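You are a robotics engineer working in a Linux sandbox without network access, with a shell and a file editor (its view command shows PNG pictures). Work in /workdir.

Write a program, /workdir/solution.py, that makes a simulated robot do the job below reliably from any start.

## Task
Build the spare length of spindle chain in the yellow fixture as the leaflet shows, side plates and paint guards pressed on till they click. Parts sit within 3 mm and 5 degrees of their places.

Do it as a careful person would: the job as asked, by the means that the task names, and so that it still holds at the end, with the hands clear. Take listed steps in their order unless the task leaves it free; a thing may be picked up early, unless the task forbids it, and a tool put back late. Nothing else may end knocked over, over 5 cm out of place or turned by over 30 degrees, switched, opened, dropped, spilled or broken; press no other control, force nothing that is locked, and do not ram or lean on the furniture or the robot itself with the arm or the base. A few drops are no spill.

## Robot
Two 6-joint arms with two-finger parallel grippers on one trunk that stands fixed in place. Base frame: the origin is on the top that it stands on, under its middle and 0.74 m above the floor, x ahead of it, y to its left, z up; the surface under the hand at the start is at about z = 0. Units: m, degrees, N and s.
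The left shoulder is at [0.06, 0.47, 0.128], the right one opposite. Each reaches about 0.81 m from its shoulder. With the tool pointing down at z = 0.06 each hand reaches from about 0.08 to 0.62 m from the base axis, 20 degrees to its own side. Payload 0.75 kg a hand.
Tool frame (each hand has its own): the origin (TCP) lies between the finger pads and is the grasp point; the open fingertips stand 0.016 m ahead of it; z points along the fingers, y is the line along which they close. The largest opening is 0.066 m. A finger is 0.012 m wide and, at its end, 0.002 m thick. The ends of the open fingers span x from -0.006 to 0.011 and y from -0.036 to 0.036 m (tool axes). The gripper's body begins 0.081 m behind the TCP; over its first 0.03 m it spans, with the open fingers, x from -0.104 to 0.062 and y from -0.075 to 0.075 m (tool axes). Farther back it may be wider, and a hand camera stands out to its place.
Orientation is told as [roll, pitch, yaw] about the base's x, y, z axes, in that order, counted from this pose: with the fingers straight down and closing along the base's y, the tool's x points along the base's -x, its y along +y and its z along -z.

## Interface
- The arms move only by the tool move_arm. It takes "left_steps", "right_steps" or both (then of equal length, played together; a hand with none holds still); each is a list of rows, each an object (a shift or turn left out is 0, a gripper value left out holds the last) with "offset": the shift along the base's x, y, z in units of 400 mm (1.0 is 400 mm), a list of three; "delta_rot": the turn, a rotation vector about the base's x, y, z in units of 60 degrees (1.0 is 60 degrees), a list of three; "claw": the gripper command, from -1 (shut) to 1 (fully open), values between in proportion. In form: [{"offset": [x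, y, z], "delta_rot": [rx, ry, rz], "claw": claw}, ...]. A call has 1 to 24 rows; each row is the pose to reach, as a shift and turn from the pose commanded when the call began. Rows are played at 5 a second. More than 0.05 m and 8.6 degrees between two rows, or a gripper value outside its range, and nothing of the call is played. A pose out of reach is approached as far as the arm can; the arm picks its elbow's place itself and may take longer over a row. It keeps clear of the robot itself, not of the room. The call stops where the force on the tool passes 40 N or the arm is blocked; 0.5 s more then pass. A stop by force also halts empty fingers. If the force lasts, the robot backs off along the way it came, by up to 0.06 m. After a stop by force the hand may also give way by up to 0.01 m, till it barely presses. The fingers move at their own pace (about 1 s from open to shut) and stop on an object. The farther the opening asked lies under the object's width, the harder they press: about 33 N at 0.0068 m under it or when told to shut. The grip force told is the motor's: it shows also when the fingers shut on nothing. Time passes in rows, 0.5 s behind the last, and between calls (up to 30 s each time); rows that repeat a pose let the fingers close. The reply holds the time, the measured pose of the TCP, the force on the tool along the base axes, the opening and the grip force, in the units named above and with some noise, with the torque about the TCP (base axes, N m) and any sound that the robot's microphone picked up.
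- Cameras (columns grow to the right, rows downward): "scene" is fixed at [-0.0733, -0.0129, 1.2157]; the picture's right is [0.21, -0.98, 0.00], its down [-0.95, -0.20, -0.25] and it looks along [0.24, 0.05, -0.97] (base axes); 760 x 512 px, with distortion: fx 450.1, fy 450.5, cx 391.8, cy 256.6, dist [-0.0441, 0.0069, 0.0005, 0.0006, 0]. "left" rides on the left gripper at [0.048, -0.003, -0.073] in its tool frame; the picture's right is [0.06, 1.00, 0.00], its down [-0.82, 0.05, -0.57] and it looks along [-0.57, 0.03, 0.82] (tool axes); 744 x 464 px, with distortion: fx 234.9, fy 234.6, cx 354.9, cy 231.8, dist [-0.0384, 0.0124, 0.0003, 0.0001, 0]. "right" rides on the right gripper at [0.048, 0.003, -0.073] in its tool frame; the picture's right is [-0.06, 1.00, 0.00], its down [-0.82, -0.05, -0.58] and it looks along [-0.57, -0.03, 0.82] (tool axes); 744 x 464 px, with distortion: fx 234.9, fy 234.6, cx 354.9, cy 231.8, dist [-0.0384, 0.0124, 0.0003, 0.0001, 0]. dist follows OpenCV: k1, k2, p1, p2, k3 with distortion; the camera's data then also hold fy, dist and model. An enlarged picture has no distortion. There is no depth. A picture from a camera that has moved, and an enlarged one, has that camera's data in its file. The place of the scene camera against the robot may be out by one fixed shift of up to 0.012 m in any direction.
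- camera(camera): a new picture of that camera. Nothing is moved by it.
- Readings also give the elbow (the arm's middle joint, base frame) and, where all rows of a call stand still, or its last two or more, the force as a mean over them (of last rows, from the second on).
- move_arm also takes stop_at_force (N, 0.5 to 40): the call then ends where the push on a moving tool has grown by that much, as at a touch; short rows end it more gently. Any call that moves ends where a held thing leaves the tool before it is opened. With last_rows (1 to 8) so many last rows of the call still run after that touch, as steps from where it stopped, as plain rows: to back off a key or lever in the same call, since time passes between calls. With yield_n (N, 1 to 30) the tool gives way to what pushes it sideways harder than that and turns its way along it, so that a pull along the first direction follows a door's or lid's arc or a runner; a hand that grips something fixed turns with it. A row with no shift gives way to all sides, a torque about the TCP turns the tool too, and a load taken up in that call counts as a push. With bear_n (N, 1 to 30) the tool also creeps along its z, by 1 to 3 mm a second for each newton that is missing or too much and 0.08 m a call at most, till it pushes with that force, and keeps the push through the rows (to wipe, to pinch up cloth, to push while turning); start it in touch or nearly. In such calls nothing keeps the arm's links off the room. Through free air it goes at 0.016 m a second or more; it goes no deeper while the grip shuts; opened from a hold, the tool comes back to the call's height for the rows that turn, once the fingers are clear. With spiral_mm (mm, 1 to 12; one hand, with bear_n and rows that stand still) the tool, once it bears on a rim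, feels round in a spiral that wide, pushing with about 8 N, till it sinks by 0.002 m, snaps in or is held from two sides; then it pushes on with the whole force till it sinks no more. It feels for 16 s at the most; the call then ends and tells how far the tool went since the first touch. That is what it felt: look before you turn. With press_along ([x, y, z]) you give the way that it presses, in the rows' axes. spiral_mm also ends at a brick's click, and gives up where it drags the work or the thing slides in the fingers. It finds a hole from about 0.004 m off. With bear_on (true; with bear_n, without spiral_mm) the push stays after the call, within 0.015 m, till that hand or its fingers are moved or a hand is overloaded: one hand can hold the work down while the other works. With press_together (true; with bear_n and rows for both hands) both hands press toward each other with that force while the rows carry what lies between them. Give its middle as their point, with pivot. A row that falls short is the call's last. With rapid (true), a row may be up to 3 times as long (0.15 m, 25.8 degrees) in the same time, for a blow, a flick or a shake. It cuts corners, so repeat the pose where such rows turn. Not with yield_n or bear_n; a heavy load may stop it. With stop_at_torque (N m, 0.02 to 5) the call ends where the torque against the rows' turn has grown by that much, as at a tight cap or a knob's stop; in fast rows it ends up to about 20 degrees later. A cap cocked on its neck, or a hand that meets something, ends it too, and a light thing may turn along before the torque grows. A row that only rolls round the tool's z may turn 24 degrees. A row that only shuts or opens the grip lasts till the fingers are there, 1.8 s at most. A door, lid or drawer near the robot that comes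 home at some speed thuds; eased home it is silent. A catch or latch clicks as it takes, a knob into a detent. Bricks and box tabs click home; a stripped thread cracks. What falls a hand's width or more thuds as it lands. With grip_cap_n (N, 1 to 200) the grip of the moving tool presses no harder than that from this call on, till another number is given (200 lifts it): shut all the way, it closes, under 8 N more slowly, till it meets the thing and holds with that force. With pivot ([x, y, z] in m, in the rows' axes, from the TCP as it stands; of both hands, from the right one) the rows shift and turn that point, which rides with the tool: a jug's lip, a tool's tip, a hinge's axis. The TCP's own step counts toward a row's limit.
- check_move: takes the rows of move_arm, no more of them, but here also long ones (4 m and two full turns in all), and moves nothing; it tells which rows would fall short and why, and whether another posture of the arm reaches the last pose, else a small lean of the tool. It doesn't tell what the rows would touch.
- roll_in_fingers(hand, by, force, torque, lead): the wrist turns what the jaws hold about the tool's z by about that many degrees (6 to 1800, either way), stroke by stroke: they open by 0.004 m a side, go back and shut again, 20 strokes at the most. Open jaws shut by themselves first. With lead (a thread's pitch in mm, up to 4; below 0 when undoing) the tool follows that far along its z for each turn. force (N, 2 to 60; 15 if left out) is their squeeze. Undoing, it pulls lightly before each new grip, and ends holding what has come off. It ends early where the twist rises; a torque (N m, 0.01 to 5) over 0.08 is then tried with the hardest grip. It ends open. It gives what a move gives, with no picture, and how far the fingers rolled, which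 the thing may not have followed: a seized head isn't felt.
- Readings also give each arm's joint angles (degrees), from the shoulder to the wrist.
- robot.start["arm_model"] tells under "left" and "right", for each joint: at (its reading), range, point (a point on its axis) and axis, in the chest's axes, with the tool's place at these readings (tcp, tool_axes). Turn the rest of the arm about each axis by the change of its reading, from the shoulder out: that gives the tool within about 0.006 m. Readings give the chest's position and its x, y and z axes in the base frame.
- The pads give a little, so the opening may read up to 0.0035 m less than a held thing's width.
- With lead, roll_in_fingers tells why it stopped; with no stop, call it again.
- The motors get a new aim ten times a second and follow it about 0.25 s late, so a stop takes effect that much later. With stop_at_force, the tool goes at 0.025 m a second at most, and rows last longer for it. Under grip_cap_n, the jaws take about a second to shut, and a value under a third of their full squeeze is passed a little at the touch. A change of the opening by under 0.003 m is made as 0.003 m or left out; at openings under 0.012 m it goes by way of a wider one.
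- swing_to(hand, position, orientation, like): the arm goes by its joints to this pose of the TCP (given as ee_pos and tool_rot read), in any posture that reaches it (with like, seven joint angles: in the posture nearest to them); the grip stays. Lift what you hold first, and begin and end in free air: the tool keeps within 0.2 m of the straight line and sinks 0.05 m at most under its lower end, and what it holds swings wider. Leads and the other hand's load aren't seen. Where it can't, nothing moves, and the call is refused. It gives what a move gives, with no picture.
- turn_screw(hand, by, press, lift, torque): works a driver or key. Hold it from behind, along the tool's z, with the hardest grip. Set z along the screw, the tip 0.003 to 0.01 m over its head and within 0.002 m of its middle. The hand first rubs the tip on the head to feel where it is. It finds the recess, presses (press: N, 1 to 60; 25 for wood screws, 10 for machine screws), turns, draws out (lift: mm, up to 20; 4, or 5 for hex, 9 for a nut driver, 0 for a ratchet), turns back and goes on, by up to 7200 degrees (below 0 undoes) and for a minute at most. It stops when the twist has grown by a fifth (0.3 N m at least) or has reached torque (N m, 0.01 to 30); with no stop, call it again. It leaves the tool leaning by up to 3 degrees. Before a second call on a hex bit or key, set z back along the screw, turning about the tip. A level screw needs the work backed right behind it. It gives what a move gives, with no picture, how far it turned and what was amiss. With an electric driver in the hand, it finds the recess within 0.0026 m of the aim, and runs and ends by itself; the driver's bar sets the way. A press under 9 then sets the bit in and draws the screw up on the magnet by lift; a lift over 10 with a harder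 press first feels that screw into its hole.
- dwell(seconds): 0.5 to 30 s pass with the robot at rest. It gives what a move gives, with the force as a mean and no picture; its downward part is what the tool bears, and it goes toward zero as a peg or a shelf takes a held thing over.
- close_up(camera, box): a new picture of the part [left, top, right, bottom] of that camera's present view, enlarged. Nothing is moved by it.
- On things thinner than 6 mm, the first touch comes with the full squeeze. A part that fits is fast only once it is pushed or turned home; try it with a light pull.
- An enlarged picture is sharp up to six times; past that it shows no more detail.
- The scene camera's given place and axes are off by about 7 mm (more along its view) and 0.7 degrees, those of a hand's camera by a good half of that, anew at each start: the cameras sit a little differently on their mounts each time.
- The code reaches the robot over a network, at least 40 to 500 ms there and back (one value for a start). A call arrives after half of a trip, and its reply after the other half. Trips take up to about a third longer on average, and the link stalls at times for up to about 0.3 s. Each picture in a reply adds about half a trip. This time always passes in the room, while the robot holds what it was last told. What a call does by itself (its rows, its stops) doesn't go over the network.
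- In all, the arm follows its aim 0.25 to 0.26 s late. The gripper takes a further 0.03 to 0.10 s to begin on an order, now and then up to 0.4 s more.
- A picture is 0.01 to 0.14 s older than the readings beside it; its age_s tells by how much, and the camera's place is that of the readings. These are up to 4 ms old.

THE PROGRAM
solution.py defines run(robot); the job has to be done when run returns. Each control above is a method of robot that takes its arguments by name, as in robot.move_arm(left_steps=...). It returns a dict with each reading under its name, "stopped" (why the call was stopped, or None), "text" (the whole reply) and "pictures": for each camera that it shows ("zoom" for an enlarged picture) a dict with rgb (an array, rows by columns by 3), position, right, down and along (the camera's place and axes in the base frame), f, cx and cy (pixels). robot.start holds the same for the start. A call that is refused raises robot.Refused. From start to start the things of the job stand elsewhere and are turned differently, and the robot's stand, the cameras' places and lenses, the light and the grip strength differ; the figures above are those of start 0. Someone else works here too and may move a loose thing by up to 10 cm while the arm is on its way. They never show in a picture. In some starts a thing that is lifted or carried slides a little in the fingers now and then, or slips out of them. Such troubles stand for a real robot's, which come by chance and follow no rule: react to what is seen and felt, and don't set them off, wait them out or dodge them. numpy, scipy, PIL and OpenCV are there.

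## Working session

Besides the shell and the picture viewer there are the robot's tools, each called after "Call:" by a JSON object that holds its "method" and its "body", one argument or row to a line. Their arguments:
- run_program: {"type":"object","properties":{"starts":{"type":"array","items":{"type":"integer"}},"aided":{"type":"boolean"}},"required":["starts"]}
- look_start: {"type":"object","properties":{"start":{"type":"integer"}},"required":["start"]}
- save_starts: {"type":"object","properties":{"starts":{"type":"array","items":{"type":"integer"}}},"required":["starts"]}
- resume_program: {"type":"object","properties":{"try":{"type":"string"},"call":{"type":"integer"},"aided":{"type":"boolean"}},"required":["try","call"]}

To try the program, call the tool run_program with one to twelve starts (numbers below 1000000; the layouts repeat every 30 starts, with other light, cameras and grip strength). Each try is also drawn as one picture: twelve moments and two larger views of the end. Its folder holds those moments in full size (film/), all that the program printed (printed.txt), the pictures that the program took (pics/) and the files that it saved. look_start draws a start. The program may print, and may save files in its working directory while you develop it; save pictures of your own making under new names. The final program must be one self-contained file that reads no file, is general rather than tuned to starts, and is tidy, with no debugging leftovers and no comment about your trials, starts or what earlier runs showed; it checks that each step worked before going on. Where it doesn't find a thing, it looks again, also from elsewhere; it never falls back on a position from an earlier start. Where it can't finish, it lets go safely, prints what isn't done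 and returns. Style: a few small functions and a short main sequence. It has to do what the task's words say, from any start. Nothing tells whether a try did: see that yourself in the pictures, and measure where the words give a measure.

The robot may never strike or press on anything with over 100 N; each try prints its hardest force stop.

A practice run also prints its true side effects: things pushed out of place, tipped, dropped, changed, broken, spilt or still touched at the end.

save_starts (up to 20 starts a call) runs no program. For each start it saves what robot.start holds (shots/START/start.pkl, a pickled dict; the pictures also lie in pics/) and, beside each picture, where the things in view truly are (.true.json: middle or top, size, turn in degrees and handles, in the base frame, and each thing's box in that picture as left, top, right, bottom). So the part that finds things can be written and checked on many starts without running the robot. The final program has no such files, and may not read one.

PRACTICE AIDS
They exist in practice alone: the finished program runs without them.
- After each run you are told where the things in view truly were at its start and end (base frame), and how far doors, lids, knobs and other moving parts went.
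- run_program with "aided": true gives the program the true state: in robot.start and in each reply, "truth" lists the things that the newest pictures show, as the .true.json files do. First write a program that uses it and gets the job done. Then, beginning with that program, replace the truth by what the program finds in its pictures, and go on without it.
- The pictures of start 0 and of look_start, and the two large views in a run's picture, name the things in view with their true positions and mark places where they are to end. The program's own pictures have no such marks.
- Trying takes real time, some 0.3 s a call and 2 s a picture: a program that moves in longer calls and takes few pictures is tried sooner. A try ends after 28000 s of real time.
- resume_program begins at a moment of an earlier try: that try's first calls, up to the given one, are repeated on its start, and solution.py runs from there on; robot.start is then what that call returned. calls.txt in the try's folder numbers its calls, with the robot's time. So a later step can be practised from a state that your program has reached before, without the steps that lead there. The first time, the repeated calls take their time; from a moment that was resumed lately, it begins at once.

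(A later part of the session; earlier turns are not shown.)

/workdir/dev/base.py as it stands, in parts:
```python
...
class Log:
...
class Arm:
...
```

Call:
{"method": "run_program", "body": {
  "starts": [2]
}}

```text
start 2: the program ran to its end; ended at 76 s after 82 calls; force stops 0; side effects: none; picture: runs/004_start2/film.png
truly, at the start (base frame, m): pin link middle [0.337, 0.09, 0.023], turned 30.0 degrees; pin link middle [0.289, 0.205, 0.023], turned -126.0 degrees; pin link middle [0.125, 0.056, 0.023], turned -54.0 degrees; roller link middle [0.399, 0.117, 0.009], turned 95.0 degrees; roller link middle [0.141, -0.015, 0.009], turned -147.0 degrees; roller link middle [0.268, 0.331, 0.009], turned 130.0 degrees; roller link middle [0.089, 0.231, 0.009], turned -146.0 degrees; black spindle middle [0.436, -0.016, 0.077], turned 80.0 degrees; silver spindle middle [0.403, -0.213, 0.089], turned 80.0 degrees; black spindle middle [0.428, -0.065, 0.077], turned 80.0 degrees; black spindle middle [0.42, -0.114, 0.077], turned 80.0 degrees; silver spindle middle [0.395, -0.262, 0.089], turned 80.0 degrees; black spindle middle [0.411, -0.163, 0.077], turned 80.0 degrees; side plate middle [0.182, -0.222, 0.022], turned -97.0 degrees; side plate middle [0.228, -0.228, 0.022], turned -97.0 degrees; side plate middle [0.273, -0.233, 0.022], turned -97.0 degrees
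truly, at the end (base frame, m): pin link middle [0.289, 0.205, 0.023], turned -126.0 degrees; pin link middle [0.125, 0.056, 0.023], turned -54.0 degrees; roller link middle [0.399, 0.117, 0.009], turned 95.0 degrees; roller link middle [0.141, -0.015, 0.009], turned -147.0 degrees; roller link middle [0.268, 0.331, 0.009], turned 130.0 degrees; roller link middle [0.089, 0.231, 0.009], turned -146.0 degrees; black spindle middle [0.436, -0.016, 0.077], turned 80.0 degrees; silver spindle middle [0.403, -0.213, 0.089], turned 80.0 degrees; black spindle middle [0.428, -0.065, 0.077], turned 80.0 degrees; black spindle middle [0.42, -0.114, 0.077], turned 80.0 degrees; silver spindle middle [0.395, -0.262, 0.089], turned 80.0 degrees; black spindle middle [0.411, -0.163, 0.077], turned 80.0 degrees; side plate middle [0.182, -0.222, 0.022], turned -97.0 degrees; side plate middle [0.228, -0.228, 0.022], turned -97.0 degrees; side plate middle [0.273, -0.233, 0.022], turned -97.0 degrees; paint guard middle [0.386, 0.227, 0.01], turned -2.0 degrees
.9] [-0.8  3.1 -0.5]
2 +1 [261.8  23.2 101.7] [0.2, 0.0, 0.2] [65.7 28.9  0.  72.7 -0.1 78.6 65.9] [-1.9  2.8  0.5]
2 +1 [261.8  23.1 102.2] [0.2, 0.0, 0.2] [65.7 28.9  0.  72.6 -0.1 78.7 65.9] [-0.7  2.8 -1.3]
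2 +1 [260.7  22.7 103.3] [0.3, 0.0, 0.2] [65.9 28.9  0.  72.4 -0.1 79.  66. ] [-0.6  3.3 -0.7]
2 +1 [260.9  22.3 104.6] [0.2, 0.0, 0.1] [65.9 28.9  0.  72.2 -0.1 79.1 66. ] [-1.3  1.8  0.4]
2 +1 [260.9  22.2 104.7] [0.2, 0.0, 0.1] [65.9 28.9  0.  72.1 -0.1 79.2 66. ] [-1.1  2.5 -0.5]
2 -1 [260.9  22.1 104.8] [0.2, 0.0, 0.1] [65.9 28.9  0.  72.1 -0.1 79.2 66. ] [-0.5  2.1  0.2]
2 -1 [261.1  21.2 104.9] [0.0, -0.1, 0.1] [65.9 28.9  0.  72.1 -0.1 78.9 66. ] [-0.1  0.1  0.9]
2 -1 [261.3  20.7 104.8] [-0.2, -0.2, 0.1] [65.9 28.9  0.  72.1 -0.1 78.8 66. ] [ 0.5 -0.1  0.5]
2 -1 [261.4  20.4 104.9] [-0.3, -0.2, 0.1] [65.9 28.9  0.  72.1 -0.1 78.6 66. ] [ 0.4 -0.3  1. ]
2 -1 [261.4  20.  104.8] [-0.4, -0.3, 0.1] [65.9 28.9  0.  72.1 -0.1 78.5 66. ] [ 0.7 -0.1  0. ]
2 -1 [261.5  19.6 103.8] [-0.5, -0.3, 0.1] [65.9 28.9  0.  72.3 -0.1 78.3 66. ] [-0.3 -0.8  1.4]
2 -1 [261.7  19.3 103.2] [-0.6, -0.4, 0.1] [65.9 28.9  0.  72.4 -0.1 78.  66. ] [ 0.5 -1.6  1.5]
2 -1 [261.7  19.8 102. ] [-0.5, -0.4, 0.1] [65.9 28.9  0.  72.6 -0.1 77.9 66. ] [ 0.  -2.3  0.1]
pose [260.9  20.2 100.9] [-0.4, -0.2, 0.1] [65.9 28.9  0.  72.8  0.  77.8 66. ] [-0.4 -0.7  1.1]
pose [282.7 -19.4 114. ] [0.8, 0.4, 0.2] [65.5 40.8  0.  49.7  0.1 90.5 65.6] [-2.6  4.4 -0.6]
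pose [322.9 -21.4 163.3] [0.1, 0.3, 0.4] [ 61.8  54.4   0.   14.3   0.2 111.5  62.2] [-0.9  1.9 -0.1]
pose [242.4  50.9 115.7] [-0.3, -2.8, 89.4] [ 67.1  23.1   0.   79.5  -1.4  79.8 156.7] [ 1.7 -3.7 -0.8]
pose [234.3  52.4 120.5] [1.2, 2.8, 0.5] [66.4 21.9  0.  80.5  2.2 79.8 66.4] [-0.2  1.3 -1. ]
pose [247.4 -50.1 122.8] [-2.6, 0.7, -89.5] [ 69.4  47.    0.   36.6   2.2  98.  -19.9] [-2.2  5.  -0.3]
pose [178.4 -23.6 134.1] [-1.6, -1.9, -170.0] [ 75.8  33.1   0.   59.4   1.7  89.2 -94.2] [ 0.6 -3.5  0.5]
pose [235.  -17.1 148.1] [1.6, 1.9, -86.6] [ 71.1  35.5   0.   52.7  -2.1  93.3 -15.7] [-1.4  4.7  0. ]
pose [301.  146.8 177.4] [1.8, -0.7, 0.2] [54.1  9.6  0.  87.4 -1.6 84.  54.4] [ 1.3 -2.9  0.7]
pose [298.6 102.2 183.2] [0.4, 19.6, 1.1] [ 50.3  24.5   0.   66.5  15.3 101.5  52.7] [-3.   2.  -1.8]
pose [304.1   0.4 171.9] [-19.2, 0.8, -0.7] [58.5 23.6  0.  70.  11.4 70.7 55.6] [ 1.4 -2.6  0.5]
pose [297.5   1.2 186.6] [-1.0, -15.2, -0.5] [ 68.3  29.9   0.   56.1 -13.6  87.3  67.4] [-0.6  4.9 -1.5]
48.56148409843445
```

```bash
cd /workdir; d=$(ls -d runs/* | tail -1); ls $d $d/pics | head -70; cat $d/printed.txt
```

```text
runs/004_start2:
calls.txt
film
film.png
log.pkl
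pics
printed.txt
solution.py

runs/004_start2/pics:
000_left.json
000_left.png
000_right.json
000_right.png
000_scene.json
000_scene.png
062_left.json
062_left.png
064_left.json
064_left.png
067_left.json
067_left.png
069_left.json
069_left.png
072_left.json
072_left.png
074_left.json
074_left.png
077_left.json
077_left.png
079_left.json
079_left.png
082_left.json
082_left.png
084_left.json
084_left.png
086_left.json
086_left.png
088_left.json
088_left.png
091_left.json
091_left.png
092_zoom.json
092_zoom.png
093_zoom.json
093_zoom.png
094_zoom.json
094_zoom.png
095_zoom.json
095_zoom.png
/workdir/runs/004_start2 True
a [258.6  22.2 201.5] [0.2, 0.0, -0.4] [66.1 27.8  0.  55.4 -0.1 97.  65.6] [-1.5  4.2 -1.2]
b [259.7  18.6 105.1] [-0.7, -0.5, -0.1] [66.2 28.7  0.  72.3 -0.1 78.1 66. ] [-0.8  0.4  1.3]
dwell [259.8  18.6 103.7] [-0.6, -0.4, -0.1] [66.2 28.8  0.  72.5 -0.1 78.  66. ] [-1.1  0.4  0.8]
0 +1 [260.   18.5 102.9] [-0.6, -0.4, -0.1] [66.2 28.9  0.  72.5 -0.1 77.9 66.1] [-0.4 -0.6  1. ]
0 +1 [260.   18.6 102.6] [-0.6, -0.4, -0.1] [66.1 28.9  0.  72.5 -0.1 77.9 66. ] [-0.2  0.3  0.9]
0 +1 [261.1  19.5 101.5] [-0.4, -0.3, 0.1] [66.  29.1  0.  72.5 -0.1 77.9 66. ] [-1.1  1.9 -0.4]
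0 +1 [261.7  19.7 100.4] [-0.3, -0.3, 0.1] [65.9 29.2  0.  72.5 -0.1 77.9 66. ] [-1.3  1.3  0. ]
0 +1 [262.7  20.4 100.2] [-0.2, -0.2, 0.1] [65.7 29.2  0.  72.5 -0.1 78.  65.9] [-0.7  1.7 -0.5]
0 +1 [263.8  21.2  99.2] [0.0, -0.2, 0.1] [65.6 29.3  0.  72.5 -0.1 78.1 65.7] [-2.1  2.5  0.1]
0 +1 [264.7  21.1  98.7] [0.0, -0.1, 0.1] [65.5 29.5  0.  72.3 -0.1 78.2 65.7] [-2.2  3.2  0. ]
0 +1 [265.4  21.3  99.3] [0.0, -0.1, 0.2] [65.4 29.5  0.  72.2 -0.1 78.3 65.6] [-1.4  3.7 -0.4]
0 -1 [265.5  21.3  99.4] [0.0, -0.1, 0.2] [65.4 29.5  0.  72.2 -0.1 78.3 65.6] [-2.   2.6  0.4]
0 -1 [265.6  21.2  99.4] [0.0, -0.1, 0.2] [65.4 29.5  0.  72.1 -0.1 78.3 65.6] [-1.3  1.9 -0.4]
0 -1 [265.7  21.1  99.4] [0.0, -0.1, 0.2] [65.4 29.5  0.  72.1 -0.1 78.3 65.6] [-1.1  1.5 -0.4]
0 -1 [265.9  20.7  99.2] [-0.1, -0.2, 0.2] [65.4 29.5  0.  72.2 -0.1 78.1 65.6] [ 1.1 -0.9  0.1]
0 -1 [265.8  20.7  98.8] [-0.2, -0.2, 0.2] [65.4 29.5  0.  72.2 -0.1 78.  65.6] [ 1.  -1.9  0.6]
0 -1 [265.8  20.8  98.7] [-0.2, -0.2, 0.2] [65.4 29.5  0.  72.3 -0.1 78.  65.6] [ 1.2 -0.6  0.4]
0 -1 [264.8  20.4  98.6] [-0.1, -0.2, 0.2] [65.5 29.5  0.  72.3 -0.1 78.  65.7] [-0.2 -1.   0.6]
0 -1 [263.9  20.2  98.7] [-0.1, -0.2, 0.2] [65.6 29.5  0.  72.3 -0.1 78.  65.8] [1.4 0.  1.1]
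1 +1 [263.7  20.5  98.2] [-0.1, -0.2, 0.2] [65.7 29.5  0.  72.4 -0.1 78.  65.8] [ 1.5 -1.3  0.2]
1 +1 [263.1  22.   95.9] [0.2, 0.0, 0.2] [65.7 29.5  0.  72.9 -0.1 77.8 65.8] [ 1.7 -3.   0.5]
1 +1 [262.4  23.   93.8] [0.4, 0.0, 0.2] [65.7 29.5  0.  73.3 -0.1 77.6 65.8] [ 0.9 -2.8  0.2]
1 +1 [262.3  23.5  92.5] [0.5, 0.1, 0.2] [65.7 29.5  0.  73.5 -0.1 77.5 65.8] [ 2.1 -4.5 -0.3]
1 +1 [261.6  24.9  90.3] [0.6, 0.1, 0.2] [65.7 29.4  0.  74.1 -0.1 77.2 65.8] [ 2.2 -3.9 -0.4]
1 +1 [261.4  25.2  90.2] [0.6, 0.1, 0.2] [65.7 29.4  0.  74.2 -0.1 77.1 65.8] [ 2.  -4.   0.2]
1 +1 [261.2  25.6  90.9] [0.6, 0.1, 0.2] [65.7 29.1  0.  74.4 -0.1 77.1 65.8] [ 1.9 -3.2  0.3]
1 +1 [260.8  26.6  91.6] [0.5, 0.1, 0.2] [65.7 28.9  0.  74.7 -0.1 77.  65.8] [ 2.4 -3.8 -0.7]
1 -1 [260.8  26.6  91.7] [0.5, 0.1, 0.2] [65.7 28.9  0.  74.7 -0.1 77.  65.8] [ 1.1 -2.5 -0.4]
1 -1 [260.6  27.3  91.9] [0.7, 0.2, 0.2] [65.7 28.8  0.  74.7 -0.1 77.1 65.8] [-0.3 -0.4 -1.7]
1 -1 [260.5  27.4  92.1] [0.7, 0.2, 0.2] [65.7 28.8  0.  74.7 -0.1 77.2 65.8] [-0.1 -0.1  0.2]
1 -1 [260.4  27.5  92.4] [0.8, 0.2, 0.2] [65.7 28.8  0.  74.7 -0.1 77.3 65.8] [ 0.   1.  -1.5]
1 -1 [261.   26.4  93.9] [0.5, 0.1, 0.2] [65.7 28.8  0.  74.4 -0.1 77.4 65.8] [-0.2  2.2 -1.3]
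1 -1 [261.1  25.3  96.1] [0.4, 0.0, 0.2] [65.7 28.8  0.  74.  -0.1 77.6 65.8] [-0.7  3.1 -0.5]
1 -1 [261.1  25.   96.4] [0.3, 0.0, 0.2] [65.7 28.8  0.  73.9 -0.1 77.6 65.8] [-1.6  2.6 -0.2]
1 -1 [261.9  23.8  98.2] [0.1, -0.1, 0.2] [65.7 28.8  0.  73.5 -0.1 77.7 65.8] [-1.3  3.  -1.2]
2 +1 [261.9  23.7  99.1] [0.1, -0.1, 0.2] [65.7 28.8  0.  73.4 -0.1 77.9 65.9] [-1.6  3.6  0. ]
2 +1 [261.9  23.5 100.1] [0.2, -0.1, 0.2] [65.7 28.9  0.  73.1 -0.1 78.2 65.9] [-1.6  3.6 -1.3]
2 +1 [261.9  23.4 100.4] [0.2, -0.1, 0.2] [65.7 28.9  0.  73.  -0.1 78.3 65.9] [-0.8  3.1 -0.5]
2 +1 [261.8  23.2 101.7] [0.2, 0.0, 0.2] [65.7 28.9  0.  72.7 -0.1 78.6 65.9] [-1.9  2.8  0.5]
2 +1 [261.8  23.1 102.2] [0.2, 0.0, 0.2] [65.7 28.9  0.  72.6 -0.1 78.7 65.9] [-0.7  2.8 -1.3]
2 +1 [260.7  22.7 103.3] [0.3, 0.0, 0.2] [65.9 28.9  0.  72.4 -0.1 79.  66. ] [-0.6  3.3 -0.7]
2 +1 [260.9  22.3 104.6] [0.2, 0.0, 0.1] [65.9 28.9  0.  72.2 -0.1 79.1 66. ] [-1.3  1.8  0.4]
2 +1 [260.9  22.2 104.7] [0.2, 0.0, 0.1] [65.9 28.9  0.  72.1 -0.1 79.2 66. ] [-1.1  2.5 -0.5]
2 -1 [260.9  22.1 104.8] [0.2, 0.0, 0.1] [65.9 28.9  0.  72.1 -0.1 79.2 66. ] [-0.5  2.1  0.2]
2 -1 [261.1  21.2 104.9] [0.0, -0.1, 0.1] [65.9 28.9  0.  72.1 -0.1 78.9 66. ] [-0.1  0.1  0.9]
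2 -1 [261.3  20.7 104.8] [-0.2, -0.2, 0.1] [65.9 28.9  0.  72.1 -0.1 78.8 66. ] [ 0.5 -0.1  0.5]
2 -1 [261.4  20.4 104.9] [-0.3, -0.2, 0.1] [65.9 28.9  0.  72.1 -0.1 78.6 66. ] [ 0.4 -0.3  1. ]
2 -1 [261.4  20.  104.8] [-0.4, -0.3, 0.1] [65.9 28.9  0.  72.1 -0.1 78.5 66. ] [ 0.7 -0.1  0. ]
2 -1 [261.5  19.6 103.8] [-0.5, -0.3, 0.1] [65.9 28.9  0.  72.3 -0.1 78.3 66. ] [-0.3 -0.8  1.4]
2 -1 [261.7  19.3 103.2] [-0.6, -0.4, 0.1] [65.9 28.9  0.  72.4 -0.1 78.  66. ] [ 0.5 -1.6  1.5]
2 -1 [261.7  19.8 102. ] [-0.5, -0.4, 0.1] [65.9 28.9  0.  72.6 -0.1 77.9 66. ] [ 0.  -2.3  0.1]
pose [260.9  20.2 100.9] [-0.4, -0.2, 0.1] [65.9 28.9  0.  72.8  0.  77.8 66. ] [-0.4 -0.7  1.1]
pose [282.7 -19.4 114. ] [0.8, 0.4, 0.2] [65.5 40.8  0.  49.7  0.1 90.5 65.6] [-2.6  4.4 -0.6]
pose [322.9 -21.4 163.3] [0.1, 0.3, 0.4] [ 61.8  54.4   0.   14.3   0.2 111.5  62.2] [-0.9  1.9 -0.1]
pose [242.4  50.9 115.7] [-0.3, -2.8, 89.4] [ 67.1  23.1   0.   79.5  -1.4  79.8 156.7] [ 1.7 -3.7 -0.8]
pose [234.3  52.4 120.5] [1.2, 2.8, 0.5] [66.4 21.9  0.  80.5  2.2 79.8 66.4] [-0.2  1.3 -1. ]
pose [247.4 -50.1 122.8] [-2.6, 0.7, -89.5] [ 69.4  47.    0.   36.6   2.2  98.  -19.9] [-2.2  5.  -0.3]
pose [178.4 -23.6 134.1] [-1.6, -1.9, -170.0] [ 75.8  33.1   0.   59.4   1.7  89.2 -94.2] [ 0.6 -3.5  0.5]
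pose [235.  -17.1 148.1] [1.6, 1.9, -86.6] [ 71.1  35.5   0.   52.7  -2.1  93.3 -15.7] [-1.4  4.7  0. ]
pose [301.  146.8 177.4] [1.8, -0.7, 0.2] [54.1  9.6  0.  87.4 -1.6 84.  54.4] [ 1.3 -2.9  0.7]
pose [298.6 102.2 183.2] [0.4, 19.6, 1.1] [ 50.3  24.5   0.   66.5  15.3 101.5  52.7] [-3.   2.  -1.8]
pose [304.1   0.4 171.9] [-19.2, 0.8, -0.7] [58.5 23.6  0.  70.  11.4 70.7 55.6] [ 1.4 -2.6  0.5]
pose [297.5   1.2 186.6] [-1.0, -15.2, -0.5] [ 68.3  29.9   0.   56.1 -13.6  87.3  67.4] [-0.6  4.9 -1.5]
48.56148409843445
```

```bash
cd /workdir; cat > dev/mont.py <<'E'
import sys
from PIL import Image, ImageDraw
def mont(fs,out='/workdir/pics/m.png',cols=2,w=744):
    ims=[Image.open(f).convert('RGB') for f in fs]
    ims=[i.resize((w,int(i.height*w/i.width)),Image.LANCZOS) if i.width!=w else i for i in ims]
    h=max(i.height for i in ims); rows=(len(ims)+cols-1)//cols
    W=Image.new('RGB',(w*cols,h*rows))
    for k,(i,f) in enumerate(zip(ims,fs)):
        ImageDraw.Draw(i).text((3,3),f.split('/')[-1][:-4],fill=(255,0,0))
        W.paste(i,((k%cols)*w,(k//cols)*h))
    W.save(out)
if __name__=='__main__':
    mont(sys.argv[3:],cols=int(sys.argv[1]),w=int(sys.argv[2]))
E
d=runs/004_start2/pics; python3 dev/mont.py 2 744 $d/062_left.png $d/067_left.png $d/069_left.png $d/079_left.png $d/091_left.png $d/093_zoom.png; cat $d/093_zoom.json
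```

```text
{"position": [0.2411, -0.0236, 0.1702], "right": [-0.0694, 0.9976, 0.0081], "down": [0.8106, 0.0517, 0.5833], "along": [0.5815, 0.047, -0.8122], "f": 668.9, "cx": 321.8, "cy": 681.5, "age_s": 0.072}
```

View /workdir/pics/m.png

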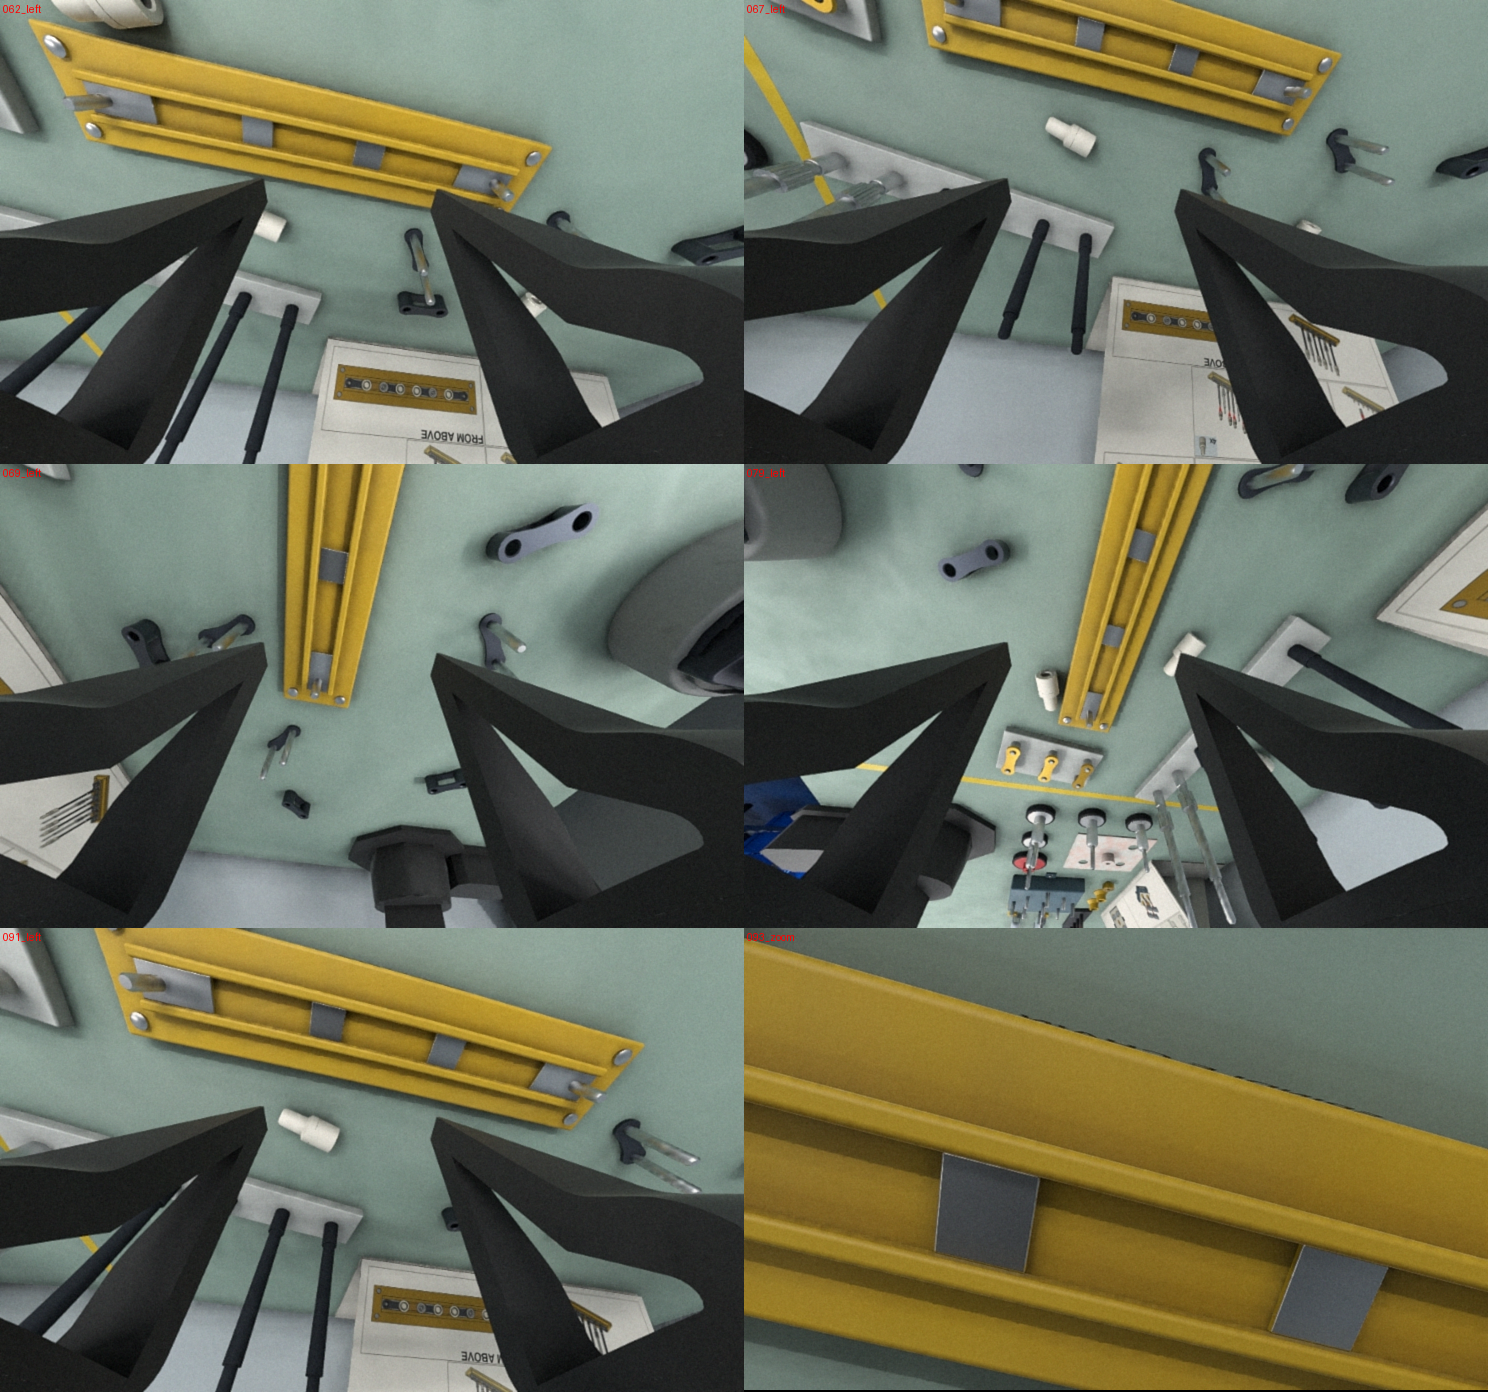

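```bash
cd /workdir; cat >> dev/base.py <<'E'
def proj(pic,P):
    d=np.atleast_2d(P)-pic['position']
    x,y,z=d@pic['right'],d@pic['down'],d@pic['along']
    x,y=x/z,y/z
    if 'dist' in pic:
        k1,k2,p1,p2,k3=pic['dist']; r2=x*x+y*y; g=1+k1*r2+k2*r2*r2+k3*r2**3
        x,y=x*g+2*p1*x*y+p2*(r2+2*x*x),y*g+p1*(r2+2*y*y)+2*p2*x*y
    return np.stack([pic['f']*x+pic['cx'],pic.get('fy',pic['f'])*y+pic['cy']],1)
def zoom(robot,cam,pic,P,k=6):
    h,w=pic['rgb'].shape[:2]
    u,v=proj(pic,P)[0]; a,b=w/k/2,h/k/2
    u=np.clip(u,a,w-a); v=np.clip(v,b,h-b)
    return robot.close_up(camera=cam,box=[float(u-a),float(v-b),float(u+a),float(v+b)])['pictures']['zoom']
E
cat > solution.py <<'E'
import sys; sys.path.insert(0,'/workdir/dev')
from base import *
def run(robot):
    robot=Log(robot)
    L=Arm(robot,'left'); Rr=Arm(robot,'right')
    T=robot.start['truth']
    sc=robot.start['pictures']['scene']
    done=set()
    for t in T:
        if t['name'] in done and t['name']!='pin link' and t['name']!='roller link': continue
        done.add(t['name'])
        if 'spindle' in t['name']:
            for z in (0.045,0.125): zoom(robot,'scene',sc,t['centre'][:2]+[z])
        else: zoom(robot,'scene',sc,t['centre'])
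    for y in (-0.14,-0.04,0.06,0.14): zoom(robot,'scene',sc,[0.24,y,0.01])
E
```

```text
(no output)
```

Call:
{"method": "run_program", "body": {
  "starts": [10],
  "aided": true
}}

```text
start 10: the program ran to its end; ended at 5 s after 16 calls; force stops 0; side effects: none; picture: runs/005_start10/film.png
truly, at the start (base frame, m): pin link middle [0.157, -0.107, 0.023], turned 10.0 degrees; pin link middle [0.325, 0.192, 0.023], turned -128.0 degrees; pin link middle [0.014, 0.127, 0.023], turned 131.0 degrees; roller link middle [0.117, 0.118, 0.009], turned 26.0 degrees; roller link middle [0.391, 0.154, 0.009], turned -138.0 degrees; roller link middle [0.092, 0.053, 0.009], turned -20.0 degrees; roller link middle [0.338, -0.085, 0.009], turned 147.0 degrees; black spindle middle [0.415, 0.016, 0.077], turned 93.0 degrees; silver spindle middle [0.426, -0.183, 0.089], turned 93.0 degrees; black spindle middle [0.417, -0.033, 0.077], turned 93.0 degrees; black spindle middle [0.42, -0.083, 0.077], turned 93.0 degrees; silver spindle middle [0.429, -0.233, 0.089], turned 93.0 degrees; black spindle middle [0.423, -0.133, 0.077], turned 93.0 degrees; side plate middle [0.255, -0.255, 0.022], turned -94.0 degrees; side plate middle [0.301, -0.258, 0.022], turned -94.0 degrees; side plate middle [0.346, -0.262, 0.022], turned -94.0 degrees
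truly, at the end (base frame, m): pin link middle [0.157, -0.107, 0.023], turned 10.0 degrees; pin link middle [0.325, 0.192, 0.023], turned -128.0 degrees; pin link middle [0.014, 0.127, 0.023], turned 131.0 degrees; roller link middle [0.117, 0.118, 0.009], turned 26.0 degrees; roller link middle [0.391, 0.154, 0.009], turned -138.0 degrees; roller link middle [0.092, 0.053, 0.009], turned -20.0 degrees; roller link middle [0.338, -0.085, 0.009], turned 147.0 degrees; black spindle middle [0.415, 0.016, 0.077], turned 93.0 degrees; silver spindle middle [0.426, -0.183, 0.089], turned 93.0 degrees; black spindle middle [0.417, -0.033, 0.077], turned 93.0 degrees; black spindle middle [0.42, -0.083, 0.077], turned 93.0 degrees; silver spindle middle [0.429, -0.233, 0.089], turned 93.0 degrees; black spindle middle [0.423, -0.133, 0.077], turned 93.0 degrees; side plate middle [0.255, -0.255, 0.022], turned -94.0 degrees; side plate middle [0.301, -0.258, 0.022], turned -94.0 degrees; side plate middle [0.346, -0.262, 0.022], turned -94.0 degrees
```

```bash
cd /workdir; d=$(ls -d runs/* | tail -1); ls $d/pics/*zoom.png; python3 dev/mont.py 4 380 $d/pics/*zoom.png
```

```text
runs/005_start10/pics/001_zoom.png
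runs/005_start10/pics/002_zoom.png
runs/005_start10/pics/003_zoom.png
runs/005_start10/pics/004_zoom.png
runs/005_start10/pics/005_zoom.png
runs/005_start10/pics/006_zoom.png
runs/005_start10/pics/007_zoom.png
runs/005_start10/pics/008_zoom.png
runs/005_start10/pics/009_zoom.png
runs/005_start10/pics/010_zoom.png
runs/005_start10/pics/011_zoom.png
runs/005_start10/pics/012_zoom.png
runs/005_start10/pics/013_zoom.png
runs/005_start10/pics/014_zoom.png
runs/005_start10/pics/015_zoom.png
runs/005_start10/pics/016_zoom.png
```

View /workdir/pics/m.png

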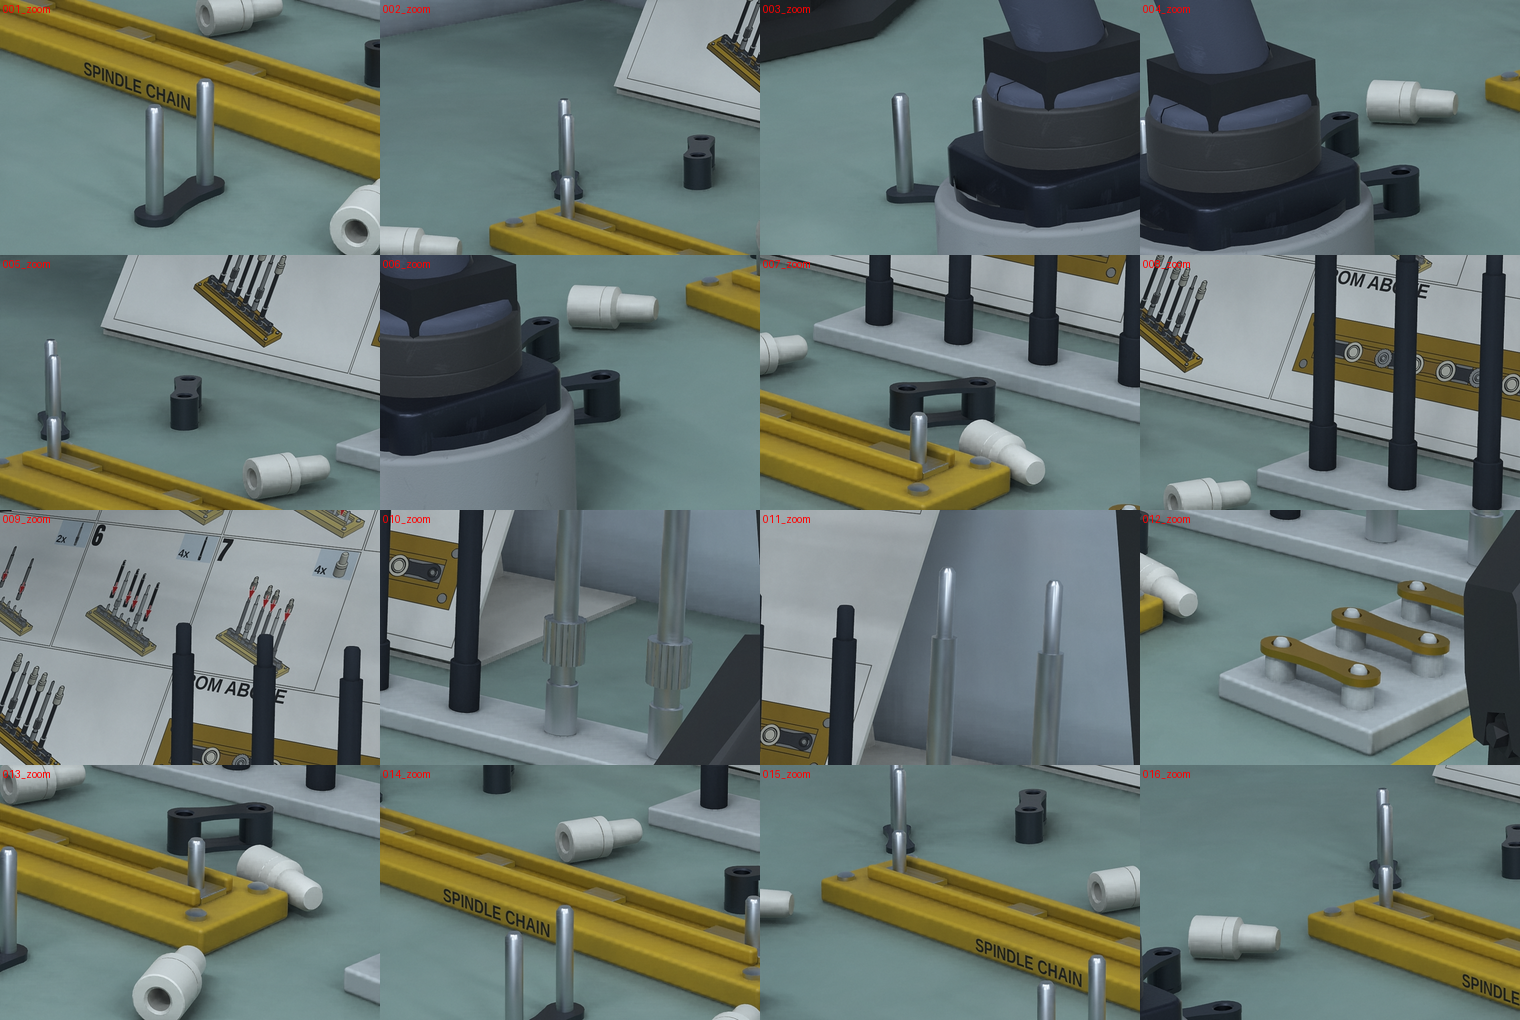

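```bash
cd /workdir; cat > dev/tools.py <<'E'
import json, numpy as np, cv2, pickle, glob
from PIL import Image
from base import proj
def load(path):
    if not path.endswith('.png'): path+='.png'
    p=json.load(open(path[:-4]+'.json'))
    for k in ('position','right','down','along','dist'):
        if k in p: p[k]=np.array(p[k],float)
    p['rgb']=np.array(Image.open(path).convert('RGB'))
    return p
def readlog(d):
    out=[]
    with open(d+'/log.pkl','rb') as f:
        while True:
            try: out.append(pickle.load(f))
            except EOFError: return out
def rectify(pic,O,U,V,ur,vr,s=10,grid=5,gain=1.0):
    """ur,vr in mm; s px per mm; v up"""
    u=np.arange(ur[0],ur[1],1/s); v=np.arange(vr[1],vr[0],-1/s)
    uu,vv=np.meshgrid(u,v)
    P=np.array(O)+(uu[...,None]*np.array(U)+vv[...,None]*np.array(V))/1000
    m=proj(pic,P.reshape(-1,3)).reshape(*uu.shape,2).astype(np.float32)
    im=cv2.remap(pic['rgb'],m[...,0],m[...,1],cv2.INTER_CUBIC)
    im=np.clip(255*(im/255.)**(1/gain),0,255).astype(np.uint8)
    if grid:
        for a in np.arange(np.ceil(ur[0]/grid)*grid,ur[1],grid):
            for b in np.arange(np.ceil(vr[0]/grid)*grid,vr[1],grid):
                x,y=int(round((a-ur[0])*s)),int(round((vr[1]-b)*s))
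                cv2.circle(im,(x,y),1,(255,0,0),-1)
        for a in np.arange(np.ceil(ur[0]/10)*10,ur[1],10): cv2.putText(im,'%d'%a,(int((a-ur[0])*s)-8,12),0,0.4,(255,255,0))
        for b in np.arange(np.ceil(vr[0]/10)*10,vr[1],10): cv2.putText(im,'%d'%b,(0,int((vr[1]-b)*s)+4),0,0.4,(255,255,0))
    return im
def ray(pic,u,v):
    return pic['right']*(u-pic['cx'])/pic['f']+pic['down']*(v-pic['cy'])/pic['f']+pic['along']
def onz(pic,u,v,z):
    d=ray(pic,u,v); return pic['position']+d*(z-pic['position'][2])/d[2]
def hcat(ims,out='/workdir/pics/m.png',ax=1):
    n=max(i.shape[1-ax] for i in ims)
    ims=[np.pad(i,((0,n-i.shape[0]),(0,4),(0,0)) if ax else ((0,4),(0,n-i.shape[1]),(0,0))) for i in ims]
    im=np.concatenate(ims,ax)
    if out: Image.fromarray(im).save(out)
    return im
E
cat > dev/t1.py <<'E'
from tools import *
d='/workdir/runs/005_start10/pics/'
def side(n,uv,z,vr,w=12,s=10):
    p=load(d+n); O=onz(p,uv[0],uv[1],z); O[2]=0; print(O)
    v=O-p['position']; v[2]=0; v/=np.linalg.norm(v); U=np.array([v[1],-v[0],0])
    return rectify(p,O,U,[0,0,1],(-w,w),vr,s=s,gain=1.6)
def sideat(n,O,vr,w=15,s=10):
    p=load(d+n); O=np.array(O)
    v=O-p['position']; v[2]=0; v/=np.linalg.norm(v); U=np.array([v[1],-v[0],0])
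    return rectify(p,O,U,[0,0,1],(-w,w),vr,s=s,gain=1.6)
ims=[side('001_zoom',(310,428),0.003,(-10,60)),side('008_zoom',(365,422),0.01,(0,70)),side('010_zoom',(364,440),0.01,(0,80),w=14),side('007_zoom',(318,410),0.015,(0,50)),side('012_zoom',(442,388),0.01,(0,40))]
a=hcat(ims,None)
p=load(d+'008_zoom');O=onz(p,365,422,0.01);O[2]=0
p=load(d+'010_zoom');O2=onz(p,364,440,0.01);O2[2]=0
b=hcat([sideat('009_zoom',O,(110,150)),sideat('011_zoom',O2,(125,175)),side('016_zoom',(160,345),0.01,(-5,25),w=28)],None)
hcat([a,b],ax=0)
E
cd dev; python3 t1.py
```

```text
[ 0.12144591 -0.12284908  0.        ]
[ 0.38695036 -0.00277963  0.        ]
[ 0.40003538 -0.19594035  0.        ]
[ 0.23830756 -0.14494123  0.        ]
[ 0.23409471 -0.281314    0.        ]
[0.15842976 0.12291216 0.        ]
```

View /workdir/pics/m.png

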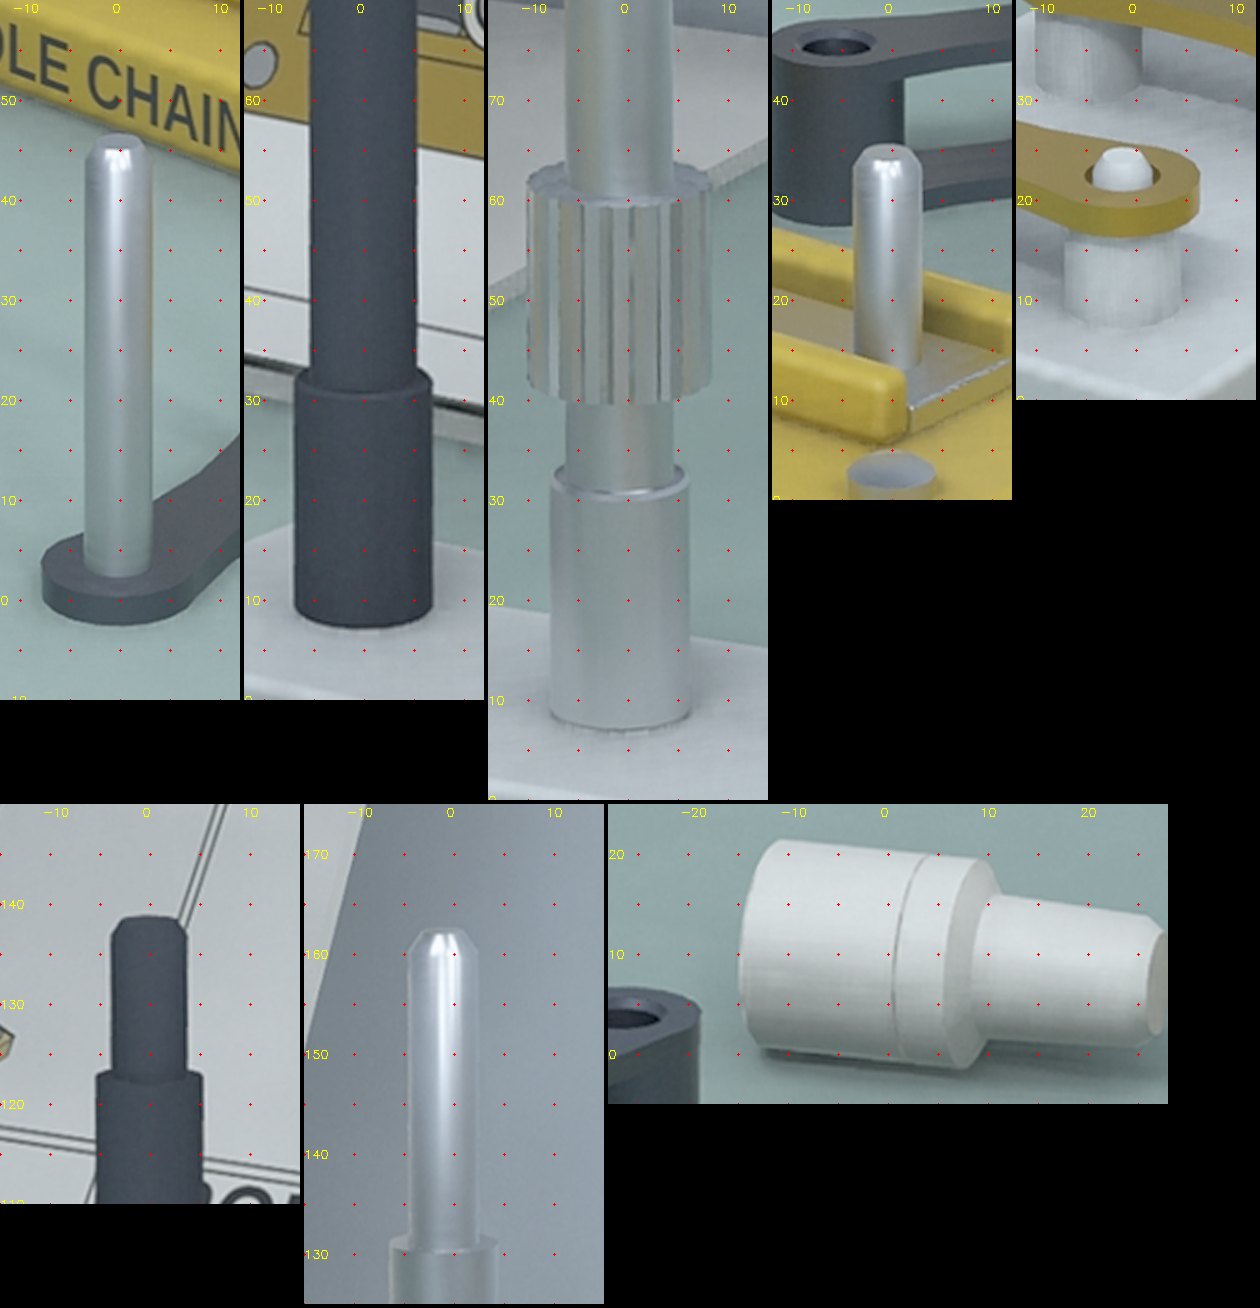

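```bash
cd /workdir; cat > dev/t2.py <<'E'
from tools import *
d='/workdir/runs/002_start2/pics/'
a=load(d+'008_zoom'); b=load(d+'009_zoom')
z=0.012
r=[onz(a,908-760,1125-1024,z),onz(a,884-760,1303-1024,z),onz(b,608,179,z),onz(b,602,337,z)]
print(np.round(np.array(r)*1000,1))
O=np.mean(r,0); U=(r[2]+r[3]-r[0]-r[1]); print(np.linalg.norm(U)/2,np.linalg.norm(r[0]-r[1]),np.linalg.norm(r[2]-r[3])); U/=np.linalg.norm(U); V=np.cross([0,0,1],U)
print(O,np.degrees(np.arctan2(U[1],U[0])))
O[2]=0.013
i1=rectify(b,O,U,V,(15,155),(-38,38),s=9,gain=1.5)
c=load(d+'013_zoom')
def top(c,A,B,z,g=2.2):
    A=onz(c,*A,z);B=onz(c,*B,z);U=B-A;print(np.linalg.norm(U));U/=np.linalg.norm(U)
    return rectify(c,(A+B)/2,U,np.cross([0,0,1],U),(-31,31),(-13,13),s=10,gain=g)
i2=hcat([top(c,(549,1199-1024),(623,1345-1024),0.018),top(c,(185,1369-1024),(327,1283-1024),0.003)],None)
i3=top(load(d+'010_zoom'),(1075-760,251),(1185-760,273),0.023,1.3)
hcat([i1,i2,i3],ax=0)
E
cd dev; python3 t2.py
```

```text
[[ 280.8  139.6   12. ]
 [ 238.7  140.1   12. ]
 [ 279.1 -141.3   12. ]
 [ 237.  -141.2   12. ]]
0.2810445285468662 0.042097706610286334 0.04210328886649678
[ 0.25890532 -0.0007127   0.012     ] -90.34912366066955
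0.035608750859247085
0.03633809561031528
0.03519889051829681
```

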